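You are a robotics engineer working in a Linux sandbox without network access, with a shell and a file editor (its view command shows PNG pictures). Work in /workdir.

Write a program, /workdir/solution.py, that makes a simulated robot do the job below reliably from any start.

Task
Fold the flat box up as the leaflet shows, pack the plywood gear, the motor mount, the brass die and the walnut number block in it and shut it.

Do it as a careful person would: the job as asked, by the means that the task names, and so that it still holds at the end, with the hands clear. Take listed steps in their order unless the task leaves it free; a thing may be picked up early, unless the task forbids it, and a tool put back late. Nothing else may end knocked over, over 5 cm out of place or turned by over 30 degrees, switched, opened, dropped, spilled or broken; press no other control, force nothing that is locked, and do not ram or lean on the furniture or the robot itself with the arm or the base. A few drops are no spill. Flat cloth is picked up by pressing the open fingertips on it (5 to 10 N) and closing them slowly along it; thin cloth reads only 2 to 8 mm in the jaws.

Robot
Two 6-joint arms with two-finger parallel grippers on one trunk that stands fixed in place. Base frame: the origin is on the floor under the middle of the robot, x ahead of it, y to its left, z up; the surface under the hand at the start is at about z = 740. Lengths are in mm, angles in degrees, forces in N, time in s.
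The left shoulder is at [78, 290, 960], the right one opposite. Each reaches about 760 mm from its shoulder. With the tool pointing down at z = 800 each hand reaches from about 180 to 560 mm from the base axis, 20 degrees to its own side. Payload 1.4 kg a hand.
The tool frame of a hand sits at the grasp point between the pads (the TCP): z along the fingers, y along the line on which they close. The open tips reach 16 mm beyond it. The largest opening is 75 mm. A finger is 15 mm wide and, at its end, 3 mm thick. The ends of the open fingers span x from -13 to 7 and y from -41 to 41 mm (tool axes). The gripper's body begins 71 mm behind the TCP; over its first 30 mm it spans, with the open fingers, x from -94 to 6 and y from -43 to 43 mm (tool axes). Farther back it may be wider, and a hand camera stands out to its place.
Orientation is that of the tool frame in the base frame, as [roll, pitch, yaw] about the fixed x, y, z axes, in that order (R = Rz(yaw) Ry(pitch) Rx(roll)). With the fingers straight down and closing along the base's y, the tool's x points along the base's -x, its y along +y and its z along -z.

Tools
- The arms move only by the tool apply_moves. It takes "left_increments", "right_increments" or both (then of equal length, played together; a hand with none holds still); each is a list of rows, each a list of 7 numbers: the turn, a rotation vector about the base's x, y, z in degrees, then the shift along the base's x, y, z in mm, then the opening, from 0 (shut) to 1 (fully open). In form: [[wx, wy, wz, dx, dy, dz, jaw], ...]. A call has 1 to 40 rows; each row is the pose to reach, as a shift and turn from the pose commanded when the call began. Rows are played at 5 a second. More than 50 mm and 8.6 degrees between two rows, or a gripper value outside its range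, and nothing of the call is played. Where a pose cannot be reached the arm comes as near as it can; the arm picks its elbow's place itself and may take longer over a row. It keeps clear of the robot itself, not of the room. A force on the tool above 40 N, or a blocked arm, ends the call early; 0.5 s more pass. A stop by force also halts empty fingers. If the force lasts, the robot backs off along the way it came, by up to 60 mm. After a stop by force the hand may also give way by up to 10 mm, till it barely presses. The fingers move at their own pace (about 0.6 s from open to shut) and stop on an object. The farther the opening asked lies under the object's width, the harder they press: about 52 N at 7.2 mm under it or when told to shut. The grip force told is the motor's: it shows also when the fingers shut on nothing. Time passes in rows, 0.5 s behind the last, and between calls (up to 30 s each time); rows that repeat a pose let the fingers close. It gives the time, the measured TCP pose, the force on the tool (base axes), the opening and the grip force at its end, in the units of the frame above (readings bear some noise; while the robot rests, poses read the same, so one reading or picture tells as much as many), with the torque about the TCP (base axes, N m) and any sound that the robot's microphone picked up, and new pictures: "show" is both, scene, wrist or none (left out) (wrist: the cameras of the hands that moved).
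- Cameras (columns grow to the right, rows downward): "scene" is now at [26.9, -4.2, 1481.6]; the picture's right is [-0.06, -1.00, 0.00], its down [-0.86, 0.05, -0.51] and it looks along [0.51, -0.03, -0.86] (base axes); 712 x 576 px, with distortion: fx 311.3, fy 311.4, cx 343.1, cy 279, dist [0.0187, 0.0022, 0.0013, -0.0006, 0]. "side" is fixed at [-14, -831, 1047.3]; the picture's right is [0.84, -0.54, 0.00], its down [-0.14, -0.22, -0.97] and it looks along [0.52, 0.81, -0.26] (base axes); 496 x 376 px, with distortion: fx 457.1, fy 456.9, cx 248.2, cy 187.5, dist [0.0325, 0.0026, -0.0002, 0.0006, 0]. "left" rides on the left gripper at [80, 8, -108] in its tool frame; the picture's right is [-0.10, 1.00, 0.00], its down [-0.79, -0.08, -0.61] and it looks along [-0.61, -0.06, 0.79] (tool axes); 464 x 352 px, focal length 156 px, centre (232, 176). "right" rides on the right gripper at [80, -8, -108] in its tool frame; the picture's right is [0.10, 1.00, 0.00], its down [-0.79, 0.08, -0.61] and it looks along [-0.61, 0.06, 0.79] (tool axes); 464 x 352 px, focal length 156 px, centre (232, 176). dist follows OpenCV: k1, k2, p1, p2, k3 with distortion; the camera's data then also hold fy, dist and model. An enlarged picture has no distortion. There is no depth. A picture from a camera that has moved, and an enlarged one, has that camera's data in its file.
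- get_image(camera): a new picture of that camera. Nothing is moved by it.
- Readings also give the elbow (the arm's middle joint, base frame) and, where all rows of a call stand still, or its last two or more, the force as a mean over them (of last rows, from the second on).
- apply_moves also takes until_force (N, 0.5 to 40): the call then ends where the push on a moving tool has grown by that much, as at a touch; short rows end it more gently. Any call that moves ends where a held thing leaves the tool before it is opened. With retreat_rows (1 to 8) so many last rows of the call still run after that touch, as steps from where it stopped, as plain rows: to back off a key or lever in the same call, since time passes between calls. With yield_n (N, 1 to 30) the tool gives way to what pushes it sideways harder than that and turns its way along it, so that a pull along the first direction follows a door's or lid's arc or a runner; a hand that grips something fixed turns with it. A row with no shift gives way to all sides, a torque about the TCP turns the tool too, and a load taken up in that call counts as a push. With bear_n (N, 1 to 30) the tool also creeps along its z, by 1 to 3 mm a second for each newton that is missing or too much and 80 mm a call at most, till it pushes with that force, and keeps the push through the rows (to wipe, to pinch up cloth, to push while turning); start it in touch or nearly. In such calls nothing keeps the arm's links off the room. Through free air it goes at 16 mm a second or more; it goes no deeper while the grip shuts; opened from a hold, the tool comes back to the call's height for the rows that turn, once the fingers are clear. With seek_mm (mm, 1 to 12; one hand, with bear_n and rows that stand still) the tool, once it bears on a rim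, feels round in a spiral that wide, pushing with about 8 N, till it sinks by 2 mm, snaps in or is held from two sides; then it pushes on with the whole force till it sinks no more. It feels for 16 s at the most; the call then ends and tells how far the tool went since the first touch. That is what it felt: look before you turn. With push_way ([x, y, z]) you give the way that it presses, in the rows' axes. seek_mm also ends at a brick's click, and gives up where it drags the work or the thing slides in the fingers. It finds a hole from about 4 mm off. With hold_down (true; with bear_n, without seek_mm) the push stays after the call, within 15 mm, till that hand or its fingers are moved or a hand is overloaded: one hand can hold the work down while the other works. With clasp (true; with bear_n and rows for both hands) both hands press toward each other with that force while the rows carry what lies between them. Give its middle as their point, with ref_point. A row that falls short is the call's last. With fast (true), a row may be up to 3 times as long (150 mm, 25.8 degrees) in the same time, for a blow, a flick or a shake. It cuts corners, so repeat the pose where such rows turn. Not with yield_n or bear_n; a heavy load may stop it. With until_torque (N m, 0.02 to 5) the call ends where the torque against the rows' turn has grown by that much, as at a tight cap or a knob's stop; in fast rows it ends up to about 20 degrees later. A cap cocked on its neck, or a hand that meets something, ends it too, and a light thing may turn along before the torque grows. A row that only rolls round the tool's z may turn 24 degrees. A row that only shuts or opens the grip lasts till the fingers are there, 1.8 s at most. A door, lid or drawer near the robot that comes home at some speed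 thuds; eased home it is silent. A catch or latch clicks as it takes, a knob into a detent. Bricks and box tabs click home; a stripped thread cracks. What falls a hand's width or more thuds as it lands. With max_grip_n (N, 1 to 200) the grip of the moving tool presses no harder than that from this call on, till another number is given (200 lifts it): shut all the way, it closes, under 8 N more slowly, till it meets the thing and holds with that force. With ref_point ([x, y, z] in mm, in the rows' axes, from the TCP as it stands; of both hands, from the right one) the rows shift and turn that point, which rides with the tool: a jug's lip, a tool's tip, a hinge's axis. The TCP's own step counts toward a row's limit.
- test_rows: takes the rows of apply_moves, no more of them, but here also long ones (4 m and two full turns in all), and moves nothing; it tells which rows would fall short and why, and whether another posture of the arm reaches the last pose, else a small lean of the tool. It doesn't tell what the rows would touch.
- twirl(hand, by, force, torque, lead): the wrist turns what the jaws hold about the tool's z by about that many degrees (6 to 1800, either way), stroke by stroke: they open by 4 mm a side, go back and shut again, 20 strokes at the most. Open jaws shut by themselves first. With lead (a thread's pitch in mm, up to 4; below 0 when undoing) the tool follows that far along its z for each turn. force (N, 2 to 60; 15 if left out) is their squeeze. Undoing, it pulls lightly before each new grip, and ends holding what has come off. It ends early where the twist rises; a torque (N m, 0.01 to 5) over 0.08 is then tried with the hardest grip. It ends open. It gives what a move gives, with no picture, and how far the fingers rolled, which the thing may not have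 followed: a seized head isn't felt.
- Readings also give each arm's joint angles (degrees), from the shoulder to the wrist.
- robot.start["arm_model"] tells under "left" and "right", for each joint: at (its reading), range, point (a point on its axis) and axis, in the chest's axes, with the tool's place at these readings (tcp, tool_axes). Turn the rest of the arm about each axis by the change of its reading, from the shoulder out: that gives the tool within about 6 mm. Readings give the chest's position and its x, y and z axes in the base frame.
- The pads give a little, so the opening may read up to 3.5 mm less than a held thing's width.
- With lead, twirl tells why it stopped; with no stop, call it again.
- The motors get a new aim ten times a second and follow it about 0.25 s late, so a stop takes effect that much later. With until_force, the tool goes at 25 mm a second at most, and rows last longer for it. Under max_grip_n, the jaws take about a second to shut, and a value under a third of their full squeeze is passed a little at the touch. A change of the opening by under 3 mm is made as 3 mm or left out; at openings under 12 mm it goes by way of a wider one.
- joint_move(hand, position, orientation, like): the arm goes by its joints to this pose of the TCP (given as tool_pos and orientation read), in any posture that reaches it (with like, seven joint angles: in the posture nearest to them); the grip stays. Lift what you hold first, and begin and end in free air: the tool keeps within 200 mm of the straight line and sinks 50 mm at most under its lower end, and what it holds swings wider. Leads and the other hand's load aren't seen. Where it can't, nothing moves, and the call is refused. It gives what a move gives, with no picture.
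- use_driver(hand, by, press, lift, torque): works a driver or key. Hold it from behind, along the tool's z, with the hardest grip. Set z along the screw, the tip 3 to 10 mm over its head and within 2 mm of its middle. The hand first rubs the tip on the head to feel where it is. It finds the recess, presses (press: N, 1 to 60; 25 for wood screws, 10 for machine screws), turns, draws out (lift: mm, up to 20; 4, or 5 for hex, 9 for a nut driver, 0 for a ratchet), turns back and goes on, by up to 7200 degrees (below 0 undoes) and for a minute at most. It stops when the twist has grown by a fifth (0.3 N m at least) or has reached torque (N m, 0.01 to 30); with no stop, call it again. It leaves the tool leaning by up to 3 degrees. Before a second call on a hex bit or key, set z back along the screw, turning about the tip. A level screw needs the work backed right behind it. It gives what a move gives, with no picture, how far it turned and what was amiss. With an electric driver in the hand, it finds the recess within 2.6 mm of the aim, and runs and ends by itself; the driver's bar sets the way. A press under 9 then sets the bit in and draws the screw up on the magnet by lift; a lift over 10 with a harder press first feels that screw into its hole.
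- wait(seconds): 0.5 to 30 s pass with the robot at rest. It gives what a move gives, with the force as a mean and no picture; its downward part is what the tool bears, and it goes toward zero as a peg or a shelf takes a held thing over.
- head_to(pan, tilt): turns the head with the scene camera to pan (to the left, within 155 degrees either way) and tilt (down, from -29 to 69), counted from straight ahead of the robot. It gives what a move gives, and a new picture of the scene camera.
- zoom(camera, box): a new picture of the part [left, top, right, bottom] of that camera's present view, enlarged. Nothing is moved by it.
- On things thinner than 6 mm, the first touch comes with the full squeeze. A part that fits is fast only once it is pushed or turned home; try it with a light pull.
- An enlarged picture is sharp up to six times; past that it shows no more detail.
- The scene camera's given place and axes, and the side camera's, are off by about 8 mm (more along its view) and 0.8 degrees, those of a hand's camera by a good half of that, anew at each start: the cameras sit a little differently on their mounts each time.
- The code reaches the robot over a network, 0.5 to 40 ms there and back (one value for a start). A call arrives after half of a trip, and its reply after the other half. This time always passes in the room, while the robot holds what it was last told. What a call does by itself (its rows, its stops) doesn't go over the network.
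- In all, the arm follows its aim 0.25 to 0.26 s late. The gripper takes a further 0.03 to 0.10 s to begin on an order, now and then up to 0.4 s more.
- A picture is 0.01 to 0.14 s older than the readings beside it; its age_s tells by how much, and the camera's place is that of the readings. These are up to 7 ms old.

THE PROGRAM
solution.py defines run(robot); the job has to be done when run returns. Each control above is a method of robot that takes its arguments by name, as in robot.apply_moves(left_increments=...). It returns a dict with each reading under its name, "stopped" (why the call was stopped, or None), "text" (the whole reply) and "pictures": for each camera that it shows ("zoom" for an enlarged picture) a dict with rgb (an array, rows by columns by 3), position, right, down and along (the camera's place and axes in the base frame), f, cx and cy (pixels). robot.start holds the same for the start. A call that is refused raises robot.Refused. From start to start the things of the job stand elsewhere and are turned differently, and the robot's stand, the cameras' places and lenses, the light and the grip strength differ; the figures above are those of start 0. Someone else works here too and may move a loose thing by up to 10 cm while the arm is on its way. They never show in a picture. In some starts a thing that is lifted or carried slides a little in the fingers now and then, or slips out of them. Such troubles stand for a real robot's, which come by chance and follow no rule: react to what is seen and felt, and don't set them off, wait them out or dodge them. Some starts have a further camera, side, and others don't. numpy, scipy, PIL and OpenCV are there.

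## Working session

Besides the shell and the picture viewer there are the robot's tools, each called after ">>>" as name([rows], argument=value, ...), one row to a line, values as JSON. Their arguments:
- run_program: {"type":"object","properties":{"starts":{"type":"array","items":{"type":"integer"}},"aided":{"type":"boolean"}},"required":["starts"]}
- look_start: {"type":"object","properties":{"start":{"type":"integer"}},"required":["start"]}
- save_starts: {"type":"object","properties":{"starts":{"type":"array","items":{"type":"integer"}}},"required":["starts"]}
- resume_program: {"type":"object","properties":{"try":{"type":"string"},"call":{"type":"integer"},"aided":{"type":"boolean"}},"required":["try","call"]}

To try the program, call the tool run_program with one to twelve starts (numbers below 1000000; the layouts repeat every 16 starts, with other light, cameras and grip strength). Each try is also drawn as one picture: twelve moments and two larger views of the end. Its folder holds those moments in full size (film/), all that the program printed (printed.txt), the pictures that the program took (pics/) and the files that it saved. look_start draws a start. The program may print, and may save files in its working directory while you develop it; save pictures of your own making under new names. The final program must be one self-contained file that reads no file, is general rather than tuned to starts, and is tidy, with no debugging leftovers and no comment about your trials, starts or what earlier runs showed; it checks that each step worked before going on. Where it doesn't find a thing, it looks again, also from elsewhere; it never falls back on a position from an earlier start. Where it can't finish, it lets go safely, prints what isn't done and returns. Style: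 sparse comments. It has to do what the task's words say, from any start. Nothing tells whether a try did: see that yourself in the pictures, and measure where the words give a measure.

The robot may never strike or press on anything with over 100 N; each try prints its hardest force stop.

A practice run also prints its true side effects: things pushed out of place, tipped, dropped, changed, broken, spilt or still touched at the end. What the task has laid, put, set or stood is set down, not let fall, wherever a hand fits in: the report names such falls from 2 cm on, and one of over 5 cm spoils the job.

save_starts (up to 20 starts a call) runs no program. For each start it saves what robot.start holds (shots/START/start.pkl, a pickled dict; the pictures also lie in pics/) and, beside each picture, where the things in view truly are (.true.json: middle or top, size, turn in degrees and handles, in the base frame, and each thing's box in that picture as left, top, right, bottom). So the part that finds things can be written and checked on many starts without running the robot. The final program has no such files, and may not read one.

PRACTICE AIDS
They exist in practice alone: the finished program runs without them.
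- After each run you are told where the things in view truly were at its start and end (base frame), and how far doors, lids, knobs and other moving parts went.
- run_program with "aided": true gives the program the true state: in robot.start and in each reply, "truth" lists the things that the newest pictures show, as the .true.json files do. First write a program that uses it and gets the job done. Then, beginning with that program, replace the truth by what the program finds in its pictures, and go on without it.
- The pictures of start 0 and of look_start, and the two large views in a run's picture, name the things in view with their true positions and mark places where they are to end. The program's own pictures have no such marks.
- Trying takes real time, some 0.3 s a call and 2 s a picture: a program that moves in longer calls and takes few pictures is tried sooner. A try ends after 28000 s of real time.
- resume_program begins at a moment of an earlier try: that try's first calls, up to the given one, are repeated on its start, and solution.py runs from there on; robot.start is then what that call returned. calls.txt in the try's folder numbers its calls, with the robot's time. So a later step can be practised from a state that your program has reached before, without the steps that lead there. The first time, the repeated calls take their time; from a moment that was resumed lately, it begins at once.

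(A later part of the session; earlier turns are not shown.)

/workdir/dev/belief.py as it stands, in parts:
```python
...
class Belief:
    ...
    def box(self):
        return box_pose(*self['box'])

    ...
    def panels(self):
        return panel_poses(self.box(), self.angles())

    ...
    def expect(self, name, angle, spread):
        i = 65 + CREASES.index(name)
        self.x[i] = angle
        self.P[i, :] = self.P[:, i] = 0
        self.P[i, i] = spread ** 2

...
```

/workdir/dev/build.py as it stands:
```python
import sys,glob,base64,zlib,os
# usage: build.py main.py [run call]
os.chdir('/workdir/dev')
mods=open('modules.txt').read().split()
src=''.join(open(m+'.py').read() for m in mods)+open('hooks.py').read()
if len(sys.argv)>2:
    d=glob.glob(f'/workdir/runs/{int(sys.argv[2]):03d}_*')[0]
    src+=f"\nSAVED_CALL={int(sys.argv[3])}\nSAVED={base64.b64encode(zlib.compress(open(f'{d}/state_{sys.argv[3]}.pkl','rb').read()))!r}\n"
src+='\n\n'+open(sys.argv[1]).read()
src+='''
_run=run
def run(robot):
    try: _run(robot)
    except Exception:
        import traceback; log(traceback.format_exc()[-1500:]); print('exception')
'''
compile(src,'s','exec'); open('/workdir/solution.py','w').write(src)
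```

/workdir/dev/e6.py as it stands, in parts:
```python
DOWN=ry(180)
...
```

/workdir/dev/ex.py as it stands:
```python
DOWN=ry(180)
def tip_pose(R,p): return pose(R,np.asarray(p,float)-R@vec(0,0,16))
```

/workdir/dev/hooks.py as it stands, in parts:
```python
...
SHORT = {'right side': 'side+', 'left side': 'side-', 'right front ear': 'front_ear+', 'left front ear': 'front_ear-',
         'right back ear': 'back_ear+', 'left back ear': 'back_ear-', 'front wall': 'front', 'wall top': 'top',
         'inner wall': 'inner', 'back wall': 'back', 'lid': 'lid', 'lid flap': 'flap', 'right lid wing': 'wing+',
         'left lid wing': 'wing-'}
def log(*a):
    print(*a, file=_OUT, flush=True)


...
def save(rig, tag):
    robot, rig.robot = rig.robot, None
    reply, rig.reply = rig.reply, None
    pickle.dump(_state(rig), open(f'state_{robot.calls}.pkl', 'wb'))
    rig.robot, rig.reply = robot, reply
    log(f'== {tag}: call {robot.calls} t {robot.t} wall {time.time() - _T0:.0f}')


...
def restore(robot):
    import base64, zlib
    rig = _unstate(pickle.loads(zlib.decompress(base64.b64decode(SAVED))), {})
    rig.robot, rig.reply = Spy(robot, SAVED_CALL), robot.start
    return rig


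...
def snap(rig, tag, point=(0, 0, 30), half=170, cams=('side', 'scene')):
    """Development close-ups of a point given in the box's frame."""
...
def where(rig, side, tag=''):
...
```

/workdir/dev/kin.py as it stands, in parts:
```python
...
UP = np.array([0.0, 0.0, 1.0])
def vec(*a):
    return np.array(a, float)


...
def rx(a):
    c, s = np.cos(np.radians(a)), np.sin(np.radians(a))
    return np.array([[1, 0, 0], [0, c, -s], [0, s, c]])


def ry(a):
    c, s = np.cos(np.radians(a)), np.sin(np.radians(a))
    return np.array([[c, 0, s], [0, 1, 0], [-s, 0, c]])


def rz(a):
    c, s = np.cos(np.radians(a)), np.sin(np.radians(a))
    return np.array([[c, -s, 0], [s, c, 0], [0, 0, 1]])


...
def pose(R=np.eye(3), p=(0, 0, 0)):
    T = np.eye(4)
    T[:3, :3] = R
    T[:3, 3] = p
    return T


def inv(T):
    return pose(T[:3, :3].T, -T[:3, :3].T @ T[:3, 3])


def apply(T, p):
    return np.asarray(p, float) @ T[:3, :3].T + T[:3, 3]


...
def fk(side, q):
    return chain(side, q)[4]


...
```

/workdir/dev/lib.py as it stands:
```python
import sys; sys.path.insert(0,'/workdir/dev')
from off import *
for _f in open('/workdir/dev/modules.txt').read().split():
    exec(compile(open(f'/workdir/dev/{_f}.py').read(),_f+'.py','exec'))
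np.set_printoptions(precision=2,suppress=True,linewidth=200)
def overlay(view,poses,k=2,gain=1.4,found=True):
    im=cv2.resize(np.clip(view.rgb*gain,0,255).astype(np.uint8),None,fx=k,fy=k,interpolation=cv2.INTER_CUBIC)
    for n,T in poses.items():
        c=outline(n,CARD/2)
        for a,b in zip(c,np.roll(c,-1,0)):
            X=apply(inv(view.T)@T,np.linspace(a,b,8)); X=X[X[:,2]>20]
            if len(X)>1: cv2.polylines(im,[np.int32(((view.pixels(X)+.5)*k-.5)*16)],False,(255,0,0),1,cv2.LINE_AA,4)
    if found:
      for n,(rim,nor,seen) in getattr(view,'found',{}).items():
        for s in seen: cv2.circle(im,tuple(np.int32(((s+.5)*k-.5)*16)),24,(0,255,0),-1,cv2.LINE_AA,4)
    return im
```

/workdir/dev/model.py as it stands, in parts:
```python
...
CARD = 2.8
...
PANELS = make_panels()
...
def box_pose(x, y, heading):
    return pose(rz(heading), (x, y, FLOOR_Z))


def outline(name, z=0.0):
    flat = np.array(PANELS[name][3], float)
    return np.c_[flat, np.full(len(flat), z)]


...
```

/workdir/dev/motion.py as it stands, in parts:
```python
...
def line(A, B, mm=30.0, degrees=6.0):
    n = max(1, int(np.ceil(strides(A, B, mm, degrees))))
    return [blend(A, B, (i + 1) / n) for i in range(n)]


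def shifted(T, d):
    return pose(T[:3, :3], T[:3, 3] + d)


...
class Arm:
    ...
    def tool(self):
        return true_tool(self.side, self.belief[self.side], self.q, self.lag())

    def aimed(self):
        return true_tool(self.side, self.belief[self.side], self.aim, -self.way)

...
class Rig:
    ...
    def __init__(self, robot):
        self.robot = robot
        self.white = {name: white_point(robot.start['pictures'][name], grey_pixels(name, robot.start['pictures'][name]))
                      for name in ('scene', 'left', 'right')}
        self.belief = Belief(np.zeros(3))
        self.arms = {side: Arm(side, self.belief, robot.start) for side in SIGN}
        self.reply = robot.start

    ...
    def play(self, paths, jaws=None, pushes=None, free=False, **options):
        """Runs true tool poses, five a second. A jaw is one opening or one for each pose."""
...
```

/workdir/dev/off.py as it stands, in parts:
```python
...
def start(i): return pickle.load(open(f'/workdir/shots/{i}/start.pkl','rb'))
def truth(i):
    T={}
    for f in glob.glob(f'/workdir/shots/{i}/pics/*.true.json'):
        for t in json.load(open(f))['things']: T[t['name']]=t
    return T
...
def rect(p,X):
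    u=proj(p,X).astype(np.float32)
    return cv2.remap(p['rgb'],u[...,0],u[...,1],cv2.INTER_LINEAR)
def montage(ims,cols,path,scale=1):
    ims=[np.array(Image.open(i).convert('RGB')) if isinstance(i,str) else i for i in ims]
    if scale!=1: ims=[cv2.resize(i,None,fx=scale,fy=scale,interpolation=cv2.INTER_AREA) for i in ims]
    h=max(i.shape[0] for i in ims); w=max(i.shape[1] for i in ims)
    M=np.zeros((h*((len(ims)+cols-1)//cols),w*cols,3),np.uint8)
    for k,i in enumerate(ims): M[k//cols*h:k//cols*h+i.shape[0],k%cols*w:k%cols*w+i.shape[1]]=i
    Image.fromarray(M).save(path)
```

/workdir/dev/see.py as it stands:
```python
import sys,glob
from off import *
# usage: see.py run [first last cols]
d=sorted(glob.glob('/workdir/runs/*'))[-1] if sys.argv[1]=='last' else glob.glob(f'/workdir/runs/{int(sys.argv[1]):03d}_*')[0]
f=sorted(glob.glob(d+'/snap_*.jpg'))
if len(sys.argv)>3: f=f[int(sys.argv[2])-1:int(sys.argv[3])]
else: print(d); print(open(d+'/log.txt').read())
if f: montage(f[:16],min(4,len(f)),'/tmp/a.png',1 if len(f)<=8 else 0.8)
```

>>> resume_program(try="011_start14", call=82, aided=true)

```text
start 14: the program ran to its end; ended at 114 s after 19 calls; force stops 1, the hardest at 40 N; side effects: parts box is still touched; picture: runs/015_start14/film.png
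truly, at the start (base frame, mm): flat box middle [325.0, -154.0, 741.0], turned 123.0 degrees; plywood gear middle [702.0, 155.0, 749.0], turned 101.0 degrees; flat box inside top [324.0, -155.0, 743.0], turned 123.0 degrees; motor mount middle [558.0, -33.0, 748.0], turned 109.0 degrees; brass die middle [504.0, 60.0, 748.0], turned 18.0 degrees; walnut number block middle [713.0, -9.0, 749.0], turned 27.0 degrees; flat box right side middle [264.0, -60.0, 741.0], turned to -0.0 degrees (shut 90.0, open 0.0); flat box back wall middle [236.0, -213.0, 741.0], turned to -0.0 degrees (shut 90.0, open 0.0); flat box front wall middle [415.0, -96.0, 741.0], turned to -0.0 degrees (shut 90.0, open 0.0); flat box right back ear middle [175.0, -119.0, 741.0], turned to 0.0 degrees (shut 90.0, open 0.0); flat box right front ear middle [354.0, -2.0, 741.0], turned to -0.0 degrees (shut 90.0, open 0.0); flat box left side middle [387.0, -248.0, 741.0], turned to 0.0 degrees (shut 90.0, open 0.0); flat box wall top middle [439.0, -80.0, 741.0], turned to -0.0 degrees (shut 90.0, open 0.0); flat box inner wall middle [463.0, -64.0, 741.0], turned to -0.0 degrees (shut 90.0, open 0.0); flat box left back ear middle [297.0, -306.0, 741.0], turned to 0.0 degrees (shut 90.0, open 0.0); flat box left front ear middle [477.0, -189.0, 741.0], turned to -0.0 degrees (shut 90.0, open 0.0)
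truly, at the end (base frame, mm): flat box middle [333.0, -162.0, 741.0], turned 123.0 degrees; plywood gear middle [702.0, 155.0, 749.0], turned 101.0 degrees; flat box inside top [331.0, -163.0, 743.0], turned 123.0 degrees; motor mount middle [558.0, -33.0, 748.0], turned 109.0 degrees; brass die middle [504.0, 60.0, 748.0], turned 18.0 degrees; walnut number block middle [713.0, -9.0, 749.0], turned 27.0 degrees; flat box right side middle [271.0, -68.0, 742.0], turned to 0.6 degrees (shut 90.0, open 0.0); flat box right front ear middle [361.0, -10.0, 742.0], turned to 0.1 degrees (shut 90.0, open 0.0); flat box left side middle [394.0, -256.0, 742.0], turned to 0.0 degrees (shut 90.0, open 0.0); flat box left back ear middle [305.0, -314.0, 742.0], turned to 0.5 degrees (shut 90.0, open 0.0); flat box front wall middle [423.0, -103.0, 742.0], turned to 0.0 degrees (shut 90.0, open 0.0); flat box wall top middle [447.0, -88.0, 742.0], turned to 0.0 degrees (shut 90.0, open 0.0); flat box back wall middle [243.0, -221.0, 741.0], turned to 0.0 degrees (shut 90.0, open 0.0); flat box right back ear middle [182.0, -127.0, 742.0], turned to 0.5 degrees (shut 90.0, open 0.0); flat box inner wall middle [471.0, -72.0, 742.0], turned to 0.0 degrees (shut 90.0, open 0.0); flat box left front ear middle [484.0, -197.0, 742.0], turned to 0.1 degrees (shut 90.0, open 0.0)
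truly, parts that move: flat box right side turns from 90 (shut) to 0 (open) degrees: -0 at the start, -0 to 14.5 on the way, 0.6 at the end; flat box back wall turns from 90 (shut) to 0 (open) degrees: -0 at the start, -0 to -0 on the way, 0 at the end; flat box front wall turns from 90 (shut) to 0 (open) degrees: -0 at the start, -0 to -0 on the way, 0 at the end; flat box right back ear turns from 90 (shut) to 0 (open) degrees: 0 at the start, 0 to 0.5 on the way, 0.5 at the end; flat box right front ear turns from 90 (shut) to 0 (open) degrees: -0 at the start, -0 to 0.1 on the way, 0.1 at the end; flat box left side turns from 90 (shut) to 0 (open) degrees: 0 at the start, 0 to 0 on the way, 0 at the end; flat box wall top turns from 90 (shut) to 0 (open) degrees: -0 at the start, -0 to -0 on the way, 0 at the end; flat box inner wall turns from 90 (shut) to 0 (open) degrees: -0 at the start, -0 to -0 on the way, 0 at the end
exception
```

```bash
cd /workdir/dev; python3 see.py last
```

```text
/workdir/runs/015_start14
      outer [ 45.  139.9  -1.5] inner [44.6 65.5  2.5] 0.0 off 16.0
   seat left tip [ 44.8 102.7   0.5] aim [ 45.  102.4  -1. ] rot [-0.   0.4 -0.3] lag [ 0.2 -1.8 -0.5  0.9  0.7  0.5] F [-0.4 -0.5  5.7] w 74.5
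      outer [ 44.8 141.4  -2.7] inner [44.3 67.   0.7] 0.0 off 63.0
   press left tip [ 44.6 104.2  -1. ] aim [ 45.  102.4  -0.6] rot [ 0.4  0.4 -0.4] lag [ 0.2 -5.8 -2.8  1.   2.8  0.3] F [-1.5 -2.2 20.1] w 74.5
      outer [ 44. 140.  -3.] inner [43.4 73.4 -0.6] 4.9 off 61.0
   squeeze left tip [ 43.7 106.7  -1.8] aim [ 45.  102.4  -0.6] rot [ 1.   0.4 -0.5] lag [ 0.3 -5.7 -2.8  1.5  2.8  0.3] F [ 0.   1.9 19.9] w 66.6
   [1] squeezed left: box [325.0, -153.0, 741.0] 33.0 tilt 0 side+=0.1
      outer [ 43.9 138.7  -0.1] inner [43.3 73.8 -0.2] 7.9 off 50.0
   a 2 roll 0.9 left tip [ 43.6 106.2  -0.1] aim [ 45.  102.5   0.9] rot [ 1.   0.4 -0.5] lag [ 0.3 -5.6 -0.8  0.2  2.8  0.5] F [-0.9  6.2 18.2] w 64.9
   [2] a 2 left: box [325.0, -153.0, 741.0] 33.0 tilt 0 side+=2.9
      outer [ 44.1 138.    2.7] inner [43.6 73.2 -0. ] 7.3 off 49.0
   a 5 roll -1.3 left tip [ 43.8 105.6   1.3] aim [ 45.  102.4   2.2] rot [ 1.1  0.2 -0.4] lag [ 0.4 -5.5 -1.1  1.   3.   0.7] F [-1.3  5.  16.6] w 64.9
   [3] a 5 left: box [325.0, -153.0, 741.0] 33.0 tilt 0 side+=6.0
      outer [ 44.  137.7   6.2] inner [43.5 73.5 -0.6] 6.2 off 47.0
   a 10 roll -5.0 left tip [ 43.7 105.6   2.8] aim [ 45.  102.1   4.4] rot [ 1.1  0.1 -0.5] lag [ 0.4 -5.4 -0.8  1.7  3.   1. ] F [-1.1  5.2 17. ] w 64.6
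   [4] a 10 left: box [325.0, -153.0, 741.0] 33.0 tilt 0 side+=10.7
      outer [ 44.1 135.7  10.8] inner [43.7 72.2  0.2] 4.6 off 47.0
   a 15 roll -8.7 left tip [ 43.9 104.    5.5] aim [ 45.  101.6   6.5] rot [ 0.8 -0.1 -0.4] lag [ 0.5 -5.4 -0.9  2.5  3.2  1.3] F [-1.1  7.  16.4] w 64.3
   [5] a 15 left: box [325.0, -153.0, 741.0] 33.0 tilt 0 side+=14.5
      outer [ 43.  133.1  13.9] inner [42.5 73.8 -0.2] 0.0 off 47.0
   a 20 roll -12.4 left tip [ 42.7 103.4   6.9] aim [ 45.  101.    8.6] rot [ 1.  -0.1 -0.5] lag [ 0.6 -5.2 -1.   3.6  3.1  1.6] F [-1.4  5.7 16.5] w 60.9
   [6] a 20 left: box [325.0, -153.0, 741.0] 33.0 tilt 0 
      outer [ 42.8 130.   21.3] inner [42.3 73.1 -0.3] 0.2 off 50.0
   a 30 roll -19.8 left tip [ 42.6 101.5  10.5] aim [45.  99.1 12.6] rot [ 1.  -0.2 -0.5] lag [ 0.7 -5.1 -1.   5.4  3.2  2.1] F [-1.   5.9 14.8] w 60.9
   [7] a 30 left: box [325.0, -153.0, 741.0] 33.0 tilt 0 
   >> 101 stops so far: 1, the hardest at 40 N
   >> 101 stopped in row 3 (left hand): the force on the tool passed its limit at 40 N (the readings are from after the stop); the commanded pose is now the measured one
Traceback (most recent call last):
  File "solution.py", line 874, in run
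    try: _run(robot)
         ~~~~^^^^^^^
  File "solution.py", line 865, in run
    rig.play({'left':[P(68,1.4,roll,w)]*2},jaws={'left':(w-5)/75},pushes={'left':(0,0,-N)}); outer(f'a {a} roll {roll:.1f}')
    ~~~~~~~~^^^^^^^^^^^^^^^^^^^^^^^^^^^^^^^^^^^^^^^^^^^^^^^^^^^^^^^^^^^^^^^^^^^^^^^^^^^^^^^
  File "solution.py", line 613, in play
    self.send({side: r[:40] for side, r in rows.items()}, options)
    ~~~~~~~~~^^^^^^^^^^^^^^^^^^^^^^^^^^^^^^^^^^^^^^^^^^^^^^^^^^^^^
  File "solution.py", line 631, in send
    raise Trouble('a move was cut short: %s' % self.reply['stopped'])
<run_path>.Trouble: a move was cut short: stopped in row 3 (left hand): the force on the tool passed its limit at 40 N (the readings are from after the stop); the commanded pose is now the measured one
```

```bash
cd /workdir/dev; cat ex.py - > e6.py <<'E'
def run(robot):
    rig=restore(robot); bel=rig.belief; L,Rt=rig.arms['left'],rig.arms['right']
    B=bel.box(); BR=B[:3,:3]
    def outer(tag):
        T=inv(B)@L.tool(); log('      outer',apply(T,(0,-L.width/2,16)),'inner',apply(T,(0,L.width/2,16)),rig.reply['left_grip_force'],'off',np.linalg.norm(L.command[:3,3]-fk('left',L.q)[:3,3]).round()); where(rig,'left',tag)
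    H=pose(Rt.aimed()[:3,:3],Rt.aimed()[:3,3]+(0,0,12))
    rig.play({'right':line(H,shifted(H,(0,-40,70)))+line(shifted(H,(0,-40,70)),shifted(H,(-40,-200,150)))})
    def P(v,z,roll,w):
        R=rx(-roll)@rz(180)@DOWN
        return B@pose(R,vec(45,v,z)-R@vec(0,w/2,16))
    rig.play({'left':line(L.aimed(),P(65,30,3,75),15)},jaws={'left':1})
    rig.play({'left':[P(65,z,3,75) for z in (20,12,6,3,1.4,1)]}); outer('seat')
    N=14
    rig.play({'left':[P(65,1.4,3,75)]*2},pushes={'left':[(0,0,-N/2),(0,0,-N)]}); outer('press')
    rig.play({'left':[P(65,1.4,3,75)]*2},jaws={'left':66/75},pushes={'left':(0,0,-N)},max_grip_n=8); outer('squeeze')
    save(rig,'squeezed')
    for a in (5,10,15,20,25,30,35,40,45):
        c,s=np.cos(np.radians(a)),np.sin(np.radians(a))
        e=vec(86.5+50.5*c,50.5*s-1.4); d=e-(72,1.4); w=np.hypot(*d); roll=-np.degrees(np.arctan2(d[1],d[0]))
        rig.play({'left':[P(72,1.4,roll,w)]*2},jaws={'left':45/75},pushes={'left':(0,0,-N)}); outer(f'a {a} roll {roll:.1f}')
        snap(rig,f'a {a}',cams=('left',))
        if L.width<50: break
    save(rig,'lifted')
    rig.play({'left':[P(72,1.4,roll,w)]*2},jaws={'left':1},pushes={'left':(0,0,-N)}); outer(f'open')
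    snap(rig,'end',(0,100,20),200,('left','side',))
    save(rig,'lifted2')
E
python3 build.py e6.py 11 82
```

```text
(no output)
```

>>> resume_program(try="011_start14", call=82, aided=true)

```text
start 14: the program ran to its end; ended at 115 s after 17 calls; force stops 0; side effects: parts box is still touched; picture: runs/016_start14/film.png
truly, at the start (base frame, mm): flat box middle [325.0, -154.0, 741.0], turned 123.0 degrees; plywood gear middle [702.0, 155.0, 749.0], turned 101.0 degrees; flat box inside top [324.0, -155.0, 743.0], turned 123.0 degrees; motor mount middle [558.0, -33.0, 748.0], turned 109.0 degrees; brass die middle [504.0, 60.0, 748.0], turned 18.0 degrees; walnut number block middle [713.0, -9.0, 749.0], turned 27.0 degrees; flat box right side middle [264.0, -60.0, 741.0], turned to -0.0 degrees (shut 90.0, open 0.0); flat box back wall middle [236.0, -213.0, 741.0], turned to -0.0 degrees (shut 90.0, open 0.0); flat box front wall middle [415.0, -96.0, 741.0], turned to -0.0 degrees (shut 90.0, open 0.0); flat box right back ear middle [175.0, -119.0, 741.0], turned to 0.0 degrees (shut 90.0, open 0.0); flat box right front ear middle [354.0, -2.0, 741.0], turned to -0.0 degrees (shut 90.0, open 0.0); flat box left side middle [387.0, -248.0, 741.0], turned to 0.0 degrees (shut 90.0, open 0.0); flat box wall top middle [439.0, -80.0, 741.0], turned to -0.0 degrees (shut 90.0, open 0.0); flat box inner wall middle [463.0, -64.0, 741.0], turned to -0.0 degrees (shut 90.0, open 0.0); flat box left back ear middle [297.0, -306.0, 741.0], turned to 0.0 degrees (shut 90.0, open 0.0); flat box left front ear middle [477.0, -189.0, 741.0], turned to -0.0 degrees (shut 90.0, open 0.0)
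truly, at the end (base frame, mm): flat box middle [325.0, -153.0, 741.0], turned 123.0 degrees; plywood gear middle [702.0, 155.0, 749.0], turned 101.0 degrees; flat box inside top [323.0, -154.0, 743.0], turned 123.0 degrees; motor mount middle [558.0, -33.0, 748.0], turned 109.0 degrees; brass die middle [504.0, 60.0, 748.0], turned 18.0 degrees; walnut number block middle [713.0, -9.0, 749.0], turned 27.0 degrees; flat box right side middle [263.0, -59.0, 742.0], turned to 0.1 degrees (shut 90.0, open 0.0); flat box right front ear middle [353.0, 0.0, 742.0], turned to 0.0 degrees (shut 90.0, open 0.0); flat box front wall middle [414.0, -94.0, 742.0], turned to 0.0 degrees (shut 90.0, open 0.0); flat box wall top middle [438.0, -78.0, 742.0], turned to -0.0 degrees (shut 90.0, open 0.0); flat box right back ear middle [174.0, -118.0, 742.0], turned to 0.0 degrees (shut 90.0, open 0.0); flat box inner wall middle [462.0, -62.0, 742.0], turned to -0.0 degrees (shut 90.0, open 0.0); flat box back wall middle [235.0, -212.0, 741.0], turned to 0.0 degrees (shut 90.0, open 0.0); flat box left back ear middle [297.0, -305.0, 742.0], turned to 0.0 degrees (shut 90.0, open 0.0); flat box left lid wing middle [203.0, -354.0, 742.0], turned to 0.0 degrees (shut 90.0, open 0.0); flat box left side middle [386.0, -246.0, 742.0], turned to 0.0 degrees (shut 90.0, open 0.0)
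truly, parts that move: flat box right side turns from 90 (shut) to 0 (open) degrees: -0 at the start, -0 to 14.7 on the way, 0.1 at the end; flat box back wall turns from 90 (shut) to 0 (open) degrees: -0 at the start, -0 to -0 on the way, 0 at the end; flat box front wall turns from 90 (shut) to 0 (open) degrees: -0 at the start, -0 to -0 on the way, 0 at the end; flat box right back ear turns from 90 (shut) to 0 (open) degrees: 0 at the start, 0 to 0 on the way, 0 at the end; flat box right front ear turns from 90 (shut) to 0 (open) degrees: -0 at the start, -0 to -0 on the way, 0 at the end; flat box left side turns from 90 (shut) to 0 (open) degrees: 0 at the start, 0 to 0 on the way, 0 at the end; flat box wall top turns from 90 (shut) to 0 (open) degrees: -0 at the start, -0 to -0 on the way, -0 at the end; flat box inner wall turns from 90 (shut) to 0 (open) degrees: -0 at the start, -0 to -0 on the way, -0 at the end
```

```bash
cd /workdir/dev; python3 see.py last
```

```text
/workdir/runs/016_start14
      outer [ 44.1 139.9  -1.8] inner [43.6 65.5  2. ] 0.0 off 16.0
   seat left tip [ 43.8 102.7   0.1] aim [ 45.  102.4  -1. ] rot [ 0.1  0.3 -0.5] lag [ 0.3 -1.7 -0.6  1.   0.7  0.5] F [-0.9 -0.4  5.5] w 74.5
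      outer [ 44.  141.   -3.1] inner [43.2 66.5  0.4] 0.1 off 63.0
   press left tip [ 43.6 103.7  -1.3] aim [ 45.  102.4  -0.6] rot [ 0.4  0.4 -0.7] lag [ 0.3 -5.7 -2.9  1.   2.8  0.2] F [-1.4 -0.7 19.4] w 74.5
      outer [ 43.9 140.1  -3. ] inner [43.5 73.5 -0.6] 4.8 off 61.0
   squeeze left tip [ 43.7 106.8  -1.8] aim [ 45.  102.4  -0.6] rot [ 1.   0.4 -0.4] lag [ 0.3 -5.7 -2.8  1.5  2.8  0.4] F [-2.1  1.5 20.5] w 66.6
== squeezed: call 87 t 108.4 wall 11
      outer [ 43.3 137.8   2. ] inner [42.7 75.2 -0.4] 7.9 off 48.0
   a 5 roll -1.4 left tip [ 43.  106.5   0.8] aim [ 45.  104.4   2.2] rot [ 0.8  0.2 -0.6] lag [ 0.5 -5.4 -1.   0.6  3.   0.7] F [-2.3  5.6 17.3] w 62.6
   [1] a 5 left: box [325.0, -154.0, 741.0] 33.0 tilt 0 side+=5.2
      outer [ 43.2 136.    6.5] inner [42.6 73.8 -0.1] 6.4 off 47.0
   a 10 roll -5.3 left tip [ 42.9 104.9   3.2] aim [ 45.  104.1   4.4] rot [ 0.8  0.1 -0.5] lag [ 0.5 -5.2 -1.4  1.8  3.1  1.1] F [-1.4  5.3 15.8] w 62.6
   [2] a 10 left: box [325.0, -154.0, 741.0] 33.0 tilt 0 side+=10.4
      outer [ 43.4 135.2  10.7] inner [42.9 73.9  0.1] 5.0 off 47.0
   a 15 roll -9.2 left tip [ 43.1 104.6   5.4] aim [ 45.  103.6   6.5] rot [ 0.6 -0.1 -0.4] lag [ 0.6 -5.4 -1.   2.5  3.2  1.4] F [-1.9  6.2 15.7] w 62.2
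   [3] a 15 left: box [325.0, -154.0, 741.0] 33.0 tilt 0 side+=14.7
      outer [ 42.9 119.4   9.4] inner [42.2 76.  -0.4] 0.1 off 46.0
   a 20 roll -13.1 left tip [42.6 97.7  4.5] aim [ 45.  103.    8.6] rot [-0.4  0.1 -0.9] lag [ 0.6 -4.8 -1.6  2.5  3.1  1.3] F [-1.1  1.5 14.2] w 44.5
   [4] a 20 left: box [325.0, -153.0, 741.0] 33.0 tilt 0 side+=0.1
== lifted: call 95 t 113.5 wall 24
      outer [ 42.7 146.4  20.2] inner [41.9 74.7  0.1] 0.1 off 49.0
   open left tip [ 42.3 110.5  10.1] aim [ 45.  103.    8.6] rot [ 2.5  0.1 -0.6] lag [ 0.6 -5.  -1.8  5.9  2.9  1.5] F [-1.3  2.3 17.4] w 74.5
   [5] end left: box [325.0, -153.0, 741.0] 33.0 tilt 0 side+=0.1
   [6] end side: box [325.0, -153.0, 741.0] 33.0 tilt 0 side+=0.1
== lifted2: call 99 t 114.7 wall 28
```

```bash
cd /workdir/dev; cat ex.py - > e6.py <<'E'
def run(robot):
    rig=restore(robot); bel=rig.belief; L,Rt=rig.arms['left'],rig.arms['right']
    B=bel.box(); BR=B[:3,:3]
    def outer(tag):
        T=inv(B)@L.tool(); log('      outer',apply(T,(0,-L.width/2,16)),'inner',apply(T,(0,L.width/2,16)),rig.reply['left_grip_force'],'off',np.linalg.norm(L.command[:3,3]-fk('left',L.q)[:3,3]).round()); where(rig,'left',tag)
    def P(v,z,roll,w):
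        R=rx(-roll)@rz(180)@DOWN
        return B@pose(R,vec(45,v,z)-R@vec(0,w/2,16))
    N=17
    for a in (3,10,15,20,25,30,35,40,45):
        c,s=np.cos(np.radians(a)),np.sin(np.radians(a))
        e=vec(86.5+50.5*c,50.5*s-1.4); d=e-(73,1.4); w=np.hypot(*d); roll=-np.degrees(np.arctan2(d[1],d[0]))
        rig.play({'left':[P(73,1.4,roll,w)]*2},jaws={'left':45/75},pushes={'left':(0,0,-N)},max_grip_n=14); outer(f'a {a} roll {roll:.1f}')
        snap(rig,f'a {a}',cams=('left',))
        if L.width<48: break
    save(rig,'lifted')
    rig.play({'left':[P(73,1.4,roll,w)]*2},jaws={'left':1},pushes={'left':(0,0,-N)}); outer(f'open')
    snap(rig,'end',(0,100,20),200,('left','side',))
    save(rig,'lifted2')
E
python3 build.py e6.py 16 87
```

```text
(no output)
```

>>> resume_program(try="016_start14", call=87, aided=true)

```text
start 14: the program ran to its end; ended at 116 s after 14 calls; force stops 0; side effects: parts box is still touched; picture: runs/017_start14/film.png
truly, at the start (base frame, mm): flat box middle [325.0, -154.0, 741.0], turned 123.0 degrees; plywood gear middle [702.0, 155.0, 749.0], turned 101.0 degrees; flat box inside top [324.0, -155.0, 743.0], turned 123.0 degrees; motor mount middle [558.0, -33.0, 748.0], turned 109.0 degrees; brass die middle [504.0, 60.0, 748.0], turned 18.0 degrees; walnut number block middle [713.0, -9.0, 749.0], turned 27.0 degrees; flat box right side middle [264.0, -60.0, 741.0], turned to -0.0 degrees (shut 90.0, open 0.0); flat box back wall middle [236.0, -213.0, 741.0], turned to -0.0 degrees (shut 90.0, open 0.0); flat box front wall middle [415.0, -96.0, 741.0], turned to -0.0 degrees (shut 90.0, open 0.0); flat box right back ear middle [175.0, -119.0, 741.0], turned to 0.0 degrees (shut 90.0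, open 0.0); flat box right front ear middle [354.0, -2.0, 741.0], turned to -0.0 degrees (shut 90.0, open 0.0); flat box left side middle [387.0, -248.0, 741.0], turned to 0.0 degrees (shut 90.0, open 0.0); flat box wall top middle [439.0, -80.0, 741.0], turned to -0.0 degrees (shut 90.0, open 0.0); flat box inner wall middle [463.0, -64.0, 741.0], turned to -0.0 degrees (shut 90.0, open 0.0); flat box left back ear middle [297.0, -306.0, 741.0], turned to 0.0 degrees (shut 90.0, open 0.0); flat box left front ear middle [477.0, -189.0, 741.0], turned to -0.0 degrees (shut 90.0, open 0.0)
truly, at the end (base frame, mm): flat box middle [325.0, -152.0, 741.0], turned 123.0 degrees; plywood gear middle [702.0, 155.0, 749.0], turned 101.0 degrees; flat box inside top [323.0, -153.0, 743.0], turned 123.0 degrees; motor mount middle [558.0, -33.0, 748.0], turned 109.0 degrees; brass die middle [504.0, 60.0, 748.0], turned 18.0 degrees; walnut number block middle [713.0, -9.0, 749.0], turned 27.0 degrees; flat box right side middle [263.0, -59.0, 744.0], turned to 6.4 degrees (shut 90.0, open 0.0); flat box right front ear middle [353.0, 0.0, 744.0], turned to 0.1 degrees (shut 90.0, open 0.0); flat box front wall middle [414.0, -93.0, 742.0], turned to 0.0 degrees (shut 90.0, open 0.0); flat box wall top middle [438.0, -77.0, 742.0], turned to -0.0 degrees (shut 90.0, open 0.0); flat box right back ear middle [174.0, -118.0, 744.0], turned to 0.0 degrees (shut 90.0, open 0.0); flat box inner wall middle [462.0, -62.0, 742.0], turned to -0.0 degrees (shut 90.0, open 0.0); flat box back wall middle [235.0, -211.0, 741.0], turned to 0.0 degrees (shut 90.0, open 0.0); flat box left back ear middle [297.0, -305.0, 742.0], turned to 0.0 degrees (shut 90.0, open 0.0); flat box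 left lid wing middle [203.0, -354.0, 742.0], turned to 0.0 degrees (shut 90.0, open 0.0); flat box left side middle [386.0, -246.0, 742.0], turned to 0.0 degrees (shut 90.0, open 0.0)
truly, parts that move: flat box right side turns from 90 (shut) to 0 (open) degrees: -0 at the start, -0 to 21.2 on the way, 6.4 at the end; flat box back wall turns from 90 (shut) to 0 (open) degrees: -0 at the start, -0 to -0 on the way, 0 at the end; flat box front wall turns from 90 (shut) to 0 (open) degrees: -0 at the start, -0 to -0 on the way, 0 at the end; flat box right back ear turns from 90 (shut) to 0 (open) degrees: 0 at the start, 0 to 0 on the way, 0 at the end; flat box right front ear turns from 90 (shut) to 0 (open) degrees: -0 at the start, -0 to 0.1 on the way, 0.1 at the end; flat box left side turns from 90 (shut) to 0 (open) degrees: 0 at the start, 0 to 0 on the way, 0 at the end; flat box wall top turns from 90 (shut) to 0 (open) degrees: -0 at the start, -0 to -0 on the way, -0 at the end; flat box inner wall turns from 90 (shut) to 0 (open) degrees: -0 at the start, -0 to -0 on the way, -0 at the end
```

```bash
cd /workdir/dev; python3 see.py last
```

```text
/workdir/runs/017_start14
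      outer [ 43.4 138.8  -0.5] inner [42.7 73.5 -0.9] 9.4 off 59.0
   a 3 roll 0.1 left tip [ 43.1 106.1  -0.7] aim [ 45.  105.    1.3] rot [ 0.5  0.3 -0.6] lag [ 0.4 -6.3 -1.4 -0.1  3.4  0.6] F [-0.6  6.6 19.7] w 65.3
   [1] a 3 left: box [325.0, -153.0, 741.0] 33.0 tilt 0 side+=3.2 front_ear+=0.1
      outer [ 43.6 137.5   6.6] inner [42.9 73.3 -0.5] 15.1 off 56.0
   a 10 roll -5.4 left tip [ 43.2 105.4   3. ] aim [ 45.  104.6   4.4] rot [ 1.   0.  -0.6] lag [ 0.5 -5.9 -2.2  2.6  3.6  1.1] F [-2.4  4.4 19. ] w 64.6
   [2] a 10 left: box [325.0, -153.0, 741.0] 33.0 tilt 0 side+=11.1 front_ear+=0.1
      outer [ 43.4 135.7  10.8] inner [42.8 72.4 -0.1] 12.6 off 56.0
   a 15 roll -9.4 left tip [ 43.1 104.1   5.4] aim [ 45.  104.1   6.5] rot [ 0.5 -0.1 -0.5] lag [ 0.6 -6.2 -1.5  3.1  3.7  1.5] F [-1.2  5.2 18.1] w 64.3
   [3] a 15 left: box [325.0, -153.0, 741.0] 33.0 tilt 0 side+=15.8 front_ear+=0.1
      outer [ 42.6 134.1  14.3] inner [42.  72.1 -1. ] 10.3 off 56.0
   a 20 roll -13.4 left tip [ 42.3 103.1   6.7] aim [ 45.  103.5   8.6] rot [ 0.5 -0.2 -0.6] lag [ 0.7 -6.  -1.7  4.4  3.7  1.9] F [-2.4  5.8 18.2] w 63.9
   [4] a 20 left: box [325.0, -153.0, 741.0] 33.0 tilt 0 side+=21.2 front_ear+=0.1
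      outer [ 42.9 119.2  12.8] inner [42.1 75.  -0.5] 0.1 off 56.0
   a 25 roll -17.4 left tip [42.5 97.1  6.1] aim [ 45.  102.6  10.7] rot [-0.6  0.  -1. ] lag [ 0.7 -5.8 -1.8  4.4  3.6  1.7] F [-1.4  2.9 16.3] w 46.2
   [5] a 25 left: box [324.0, -152.0, 741.0] 33.0 tilt 0 side+=6.4 front_ear+=0.1
== lifted: call 97 t 114.8 wall 26
      outer [ 42.7 144.   24.6] inner [41.7 74.2 -0.3] 0.1 off 61.0
   open left tip [ 42.2 109.1  12.2] aim [ 45.  102.6  10.7] rot [ 2.2  0.1 -0.8] lag [ 0.7 -5.9 -2.1  7.7  3.4  1.8] F [-2.   1.9 20.3] w 74.1
   [6] end left: box [325.0, -152.0, 741.0] 33.0 tilt 0 side+=6.4 front_ear+=0.1
   [7] end side: box [325.0, -152.0, 741.0] 33.0 tilt 0 side+=6.4 front_ear+=0.1
== lifted2: call 101 t 116.0 wall 30
```

```bash
cd /workdir/dev; cat > top.py <<'E'
from lib import *
ims=[]
for i in range(16):
    s=start(i); T=truth(i); p=s['pictures']['scene']
    xs,ys=np.arange(900,-100,-2.5),np.arange(620,-680,-2.5)
    X=np.stack(np.meshgrid(xs,ys,[741.],indexing='ij'),-1)[:,:,0]
    im=rect(p,X); im=np.clip(im*(115/np.median(im[im>0])),0,255).astype(np.uint8)
    P=lambda q:(int((620-q[1])/2.5),int((900-q[0])/2.5))
    b=T['flat box']; B=box_pose(*b['centre'][:2],b['yaw']-90)
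    for n in PANELS: cv2.polylines(im,[np.int32([P(q) for q in apply(B,outline(n))])],True,(255,255,0),1)
    cv2.rectangle(im,P((160,430)),P((-80,-430)),(255,0,0),1)
    for y in (300,-300): cv2.circle(im,P((60,y)),4,(255,0,0),-1); cv2.circle(im,P((60,y)),int(560/2.5),(255,100,100),1)
    txt=[]
    for n,t in T.items():
        if not n.startswith('flat box') and 'centre' in t:
            cv2.circle(im,P(t['centre']),10,(0,255,0),1); txt.append(f"{n.split()[-1]}{apply(inv(B),t['centre'])[:2].round().astype(int)}")
    cv2.putText(im,str(i),(5,25),0,.9,(255,255,255),2); print(i,*txt)
    ims.append(im)
montage(ims,4,'/tmp/a.png',0.95)
E
python3 top.py
```

```text
0 gear[ 217 -268] mount[ 123 -383] die[ 344 -264] block[ 196 -142]
1 gear[224 205] mount[298 126] die[430 283] block[455 197] carriage[331 269]
2 gear[ 247 -120] mount[ 332 -208] die[ 412 -218] block[ 353 -299]
3 gear[210 154] mount[236  63] die[ 242 -103] block[303 -28] carriage[361  57]
4 gear[ 276 -240] mount[ 311 -106] die[ 142 -262] block[ 420 -238]
5 gear[224 125] mount[423 104] die[395 -35] block[317  98]
6 gear[219 140] mount[454  35] die[322 129] block[323 -15] leaflet[  24 -324]
7 gear[474  49] mount[440 132] die[293 -10] block[370  56] carriage[379 266]
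8 gear[ 300 -125] mount[ 419 -352] die[ 488 -164] block[ 289 -316] carriage[420 -53]
9 gear[ 320 -111] mount[288 102] die[246 -62] block[297   2]
10 gear[291 -49] mount[ 312 -182] die[ 214 -153] block[420 -96] carriage[384  76] leaflet[-132 -324]
11 gear[406 198] mount[305  73] die[156 256] block[409  94] carriage[333 317]
12 gear[ 262 -102] mount[536 -37] die[ 392 -177] block[268  79] carriage[405  12]
13 gear[268 -60] mount[394  67] die[ 342 -151] block[208 201] leaflet[  39 -310]
14 gear[484  54] mount[261 -25] die[267  82] block[404 -90]
15 gear[256 191] mount[279 -15] die[342  16] block[441 118]
```

View /tmp/a.png

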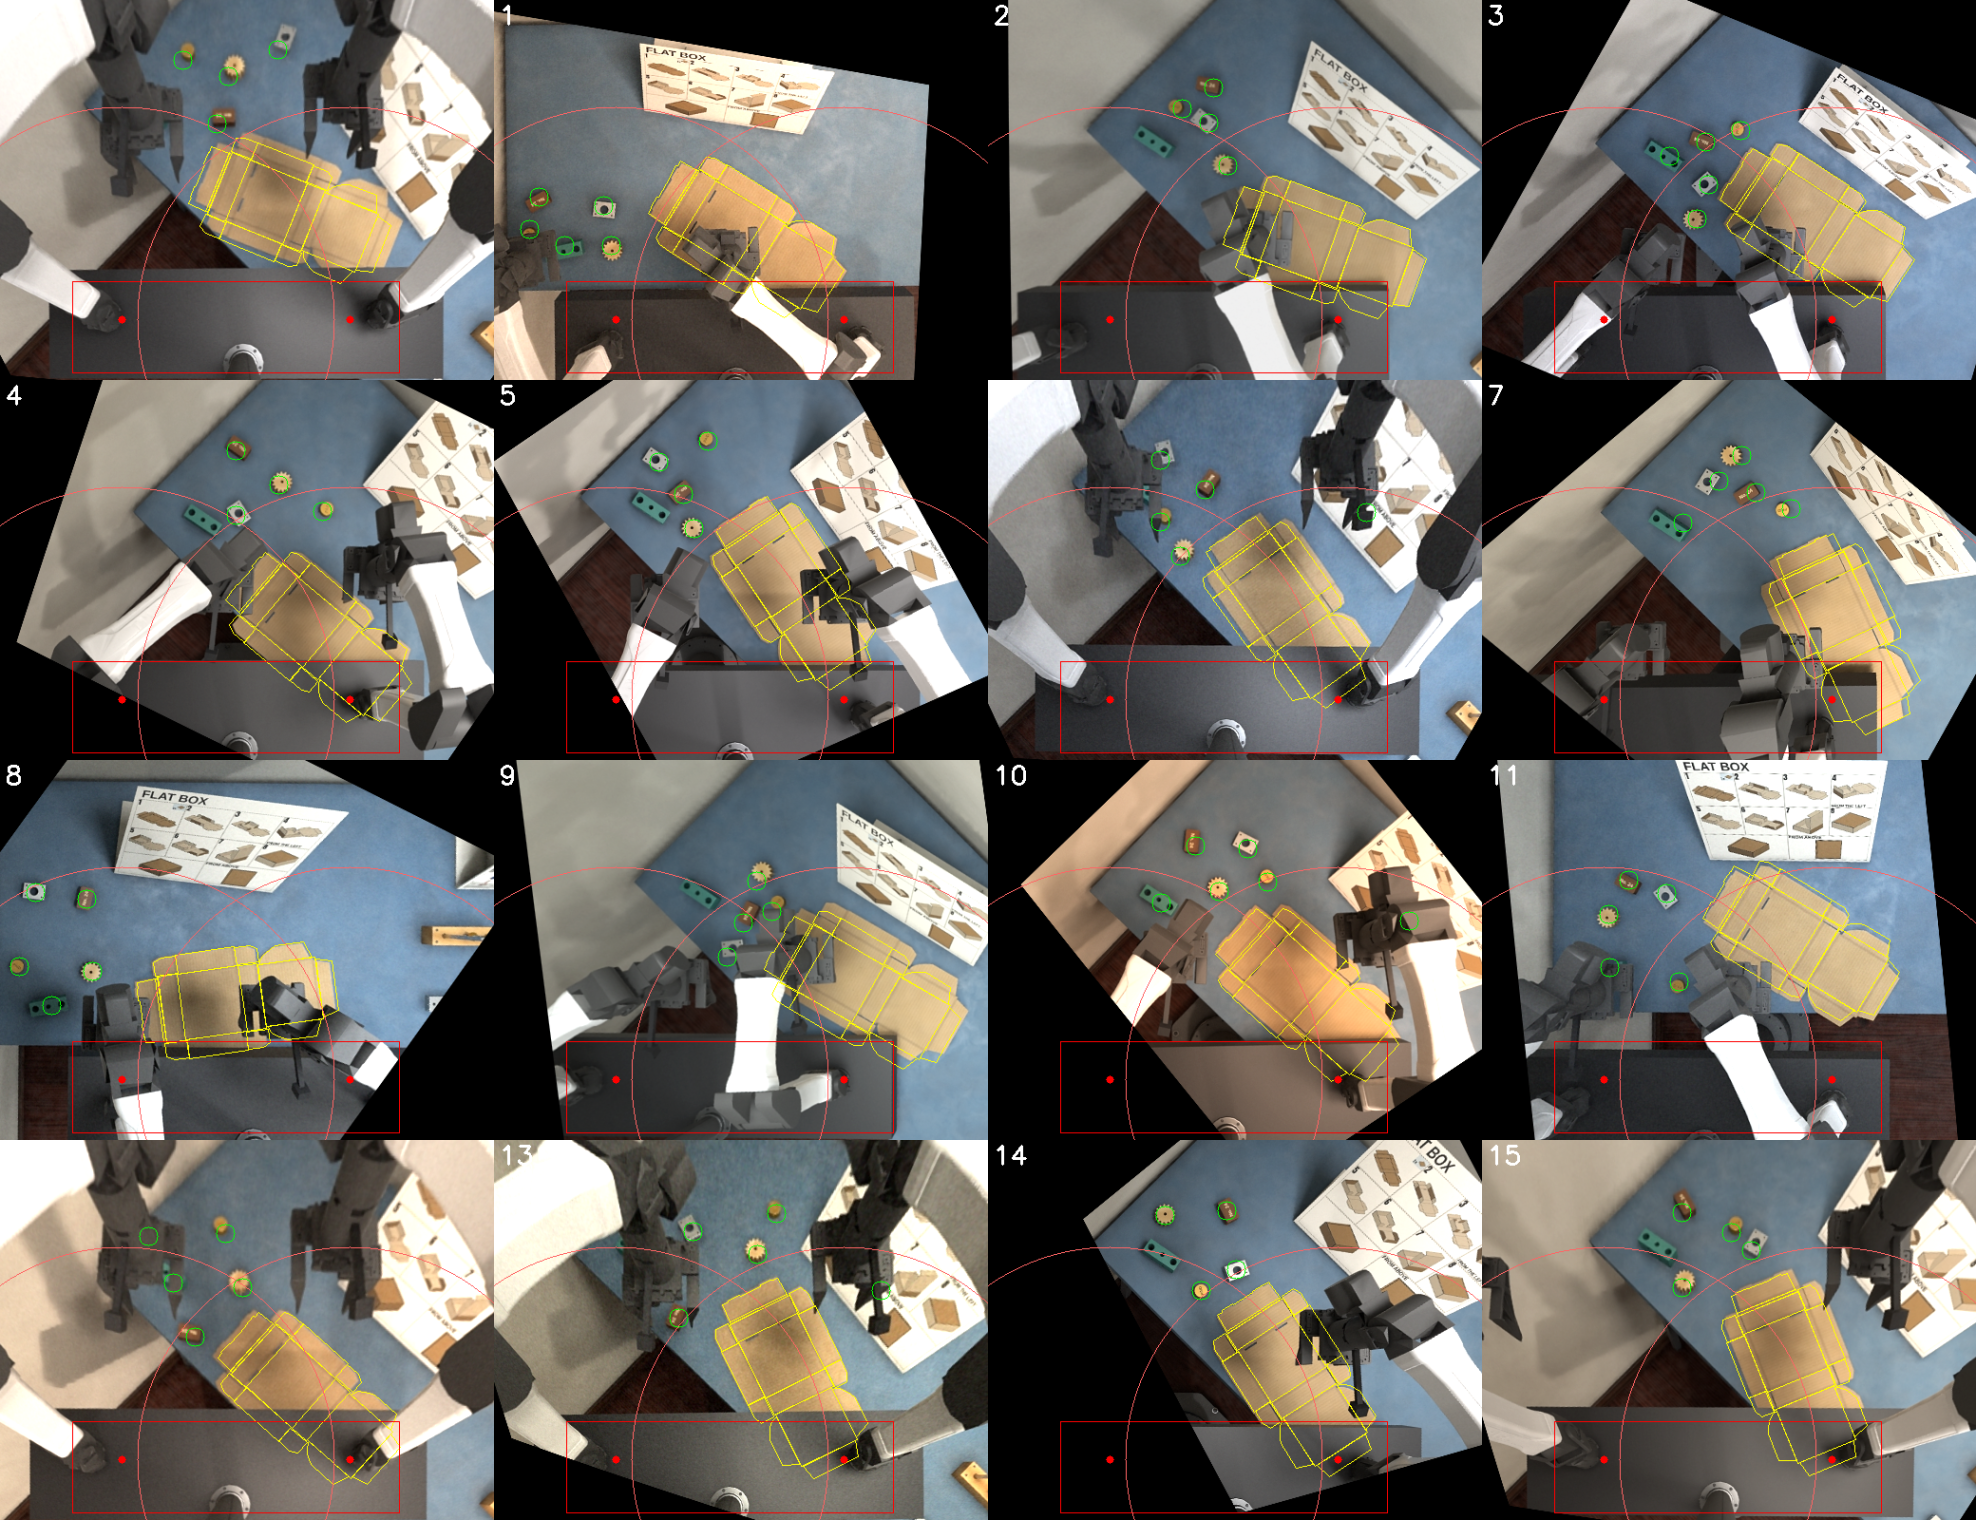

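```bash
cd /workdir/dev; cat > ex.py <<'E'
DOWN=ry(180)
def tip_pose(R,p): return pose(R,np.asarray(p,float)-R@vec(0,0,16))
def crease_frame(poses,name,along):
    parent,point,out,_=PANELS[name]; o=vec(*out,0); e=np.cross(o,UP)
    return poses[parent]@pose(np.c_[e,o,UP],vec(*point,0)+along*e)
def edge(L,a): return rx(a)@vec(0,L,-CARD/2)
def straddle(o,rho,w,flip,pitch=0,z=0):
    R=rx(rho)@ry(pitch)@rz(flip)@DOWN
    return tip_pose(R,vec(0,o,CARD/2+z)+rx(rho)@vec(0,w/2,5.5*abs(np.sin(np.radians(pitch))))+(0,0,2.5*max(0,np.sin(np.radians(rho)))))
def tang(rig,n): return {SHORT.get(k[9:]):t.get('now') for k,t in rig.robot.truth.items()}[n]
def flat_fold(rig,side,name,along,flip,L,a0=0,stages=(31,62,106),pitch=0):
    arm=rig.arms[side]; bel=rig.belief
    for a1 in stages:
        C=crease_frame(bel.panels(),name,along)
        def tell(tag):
            T=inv(C)@arm.tool(); a,b=apply(T,(0,-arm.width/2,16)),apply(T,(0,arm.width/2,16))
            log('     ',tag,'tips',a[1:],b[1:],'grip',rig.reply[side+'_grip_force'],'w',arm.width,'off',np.linalg.norm(arm.command[:3,3]-fk(side,arm.q)[:3,3]).round(),'F',C[:3,:3].T@rig.reply[side+'_contact_force'])
        first=a0<5
        o0=-7 if first else max(-22,edge(L,a0)[1]+4-75); w0=edge(L,a0)[1]+4-o0; N=15 if first else 9
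        S=lambda o,rho,w,z=0: C@straddle(o,rho,w,flip,pitch,z)
        r0=-np.degrees(3.5/w0) if first else 0
        high=edge(L,a0)[2]+18
        rig.play({side:line(arm.aimed(),S(o0,r0,w0,high+8),20)},jaws={side:w0/75})
        rig.play({side:line(arm.aimed(),S(o0,r0,w0,6),10)+[S(o0,r0,w0,z) for z in (3,1,0)]}); tell('seat')
        rig.play({side:[S(o0,r0,w0)]*2},pushes={side:[(0,0,-N/2),(0,0,-N)]}); tell('press')
        h0=max(0,edge(L,a0)[2]-CARD/2)
        path,ws=[],[]
        for t in np.linspace(0,1,int((a1-a0)/7)+2):
            o=-3.5 if first else o0+2+4*t
            d=edge(L,a0+(a1-a0)*t)-(0,o,CARD/2); n=np.linalg.norm(d)
            rho=np.degrees(np.arctan2(d[2],d[1])-np.arcsin(min(1,h0/n))); w=np.sqrt(max(n*n-h0*h0,0))
            path.append(S(o,rho,w)); ws.append((L+3.5-2.5 if first else w-1)/75)
        rig.play({side:[path[0]]*2},jaws={side:ws[0]},pushes={side:(0,0,-N)}); tell('squeeze')
        rig.play({side:path[1:]},jaws={side:ws[1:]},pushes={side:(0,0,-N)}); tell(f'roll {rho:.0f}')
        snap(rig,f'{name} {a1}',cams=(side,))
        w1=min(75,w+22)
        rig.play({side:[S(o,rho,w1)]*2+line(S(o,rho,w1),S(o,rho*.7,w1,25),10)},jaws={side:w1/75},pushes={side:[(0,0,-N),(0,0,-N/2),(0,0,0)]}); tell('off')
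        snap(rig,f'{name} free',cams=(side,))
        a0=tang(rig,name); bel.expect(name,a0,0.01)
        b=rig.robot.truth['flat box']
E
cat ex.py - > e6.py <<'E'
def run(robot):
    rig=restore(robot); bel=rig.belief; L,Rt=rig.arms['left'],rig.arms['right']
    H=pose(Rt.aimed()[:3,:3],Rt.aimed()[:3,3]+(0,0,12))
    rig.play({'right':line(H,shifted(H,(0,-40,70)))+line(shifted(H,(0,-40,70)),shifted(H,(-40,-200,150)))})
    flat_fold(rig,'left','side+',45,180,50.5)
    rig.play({'left':line(L.aimed(),shifted(L.aimed(),(0,0,70)),20)})
    snap(rig,'end',(0,100,20),200,('left','side',))
    rig.robot.wait(seconds=20)
    snap(rig,'end 20s',(0,100,20),200,('scene',))
    save(rig,'side+')
E
python3 build.py e6.py 11 82
```

```text
(no output)
```

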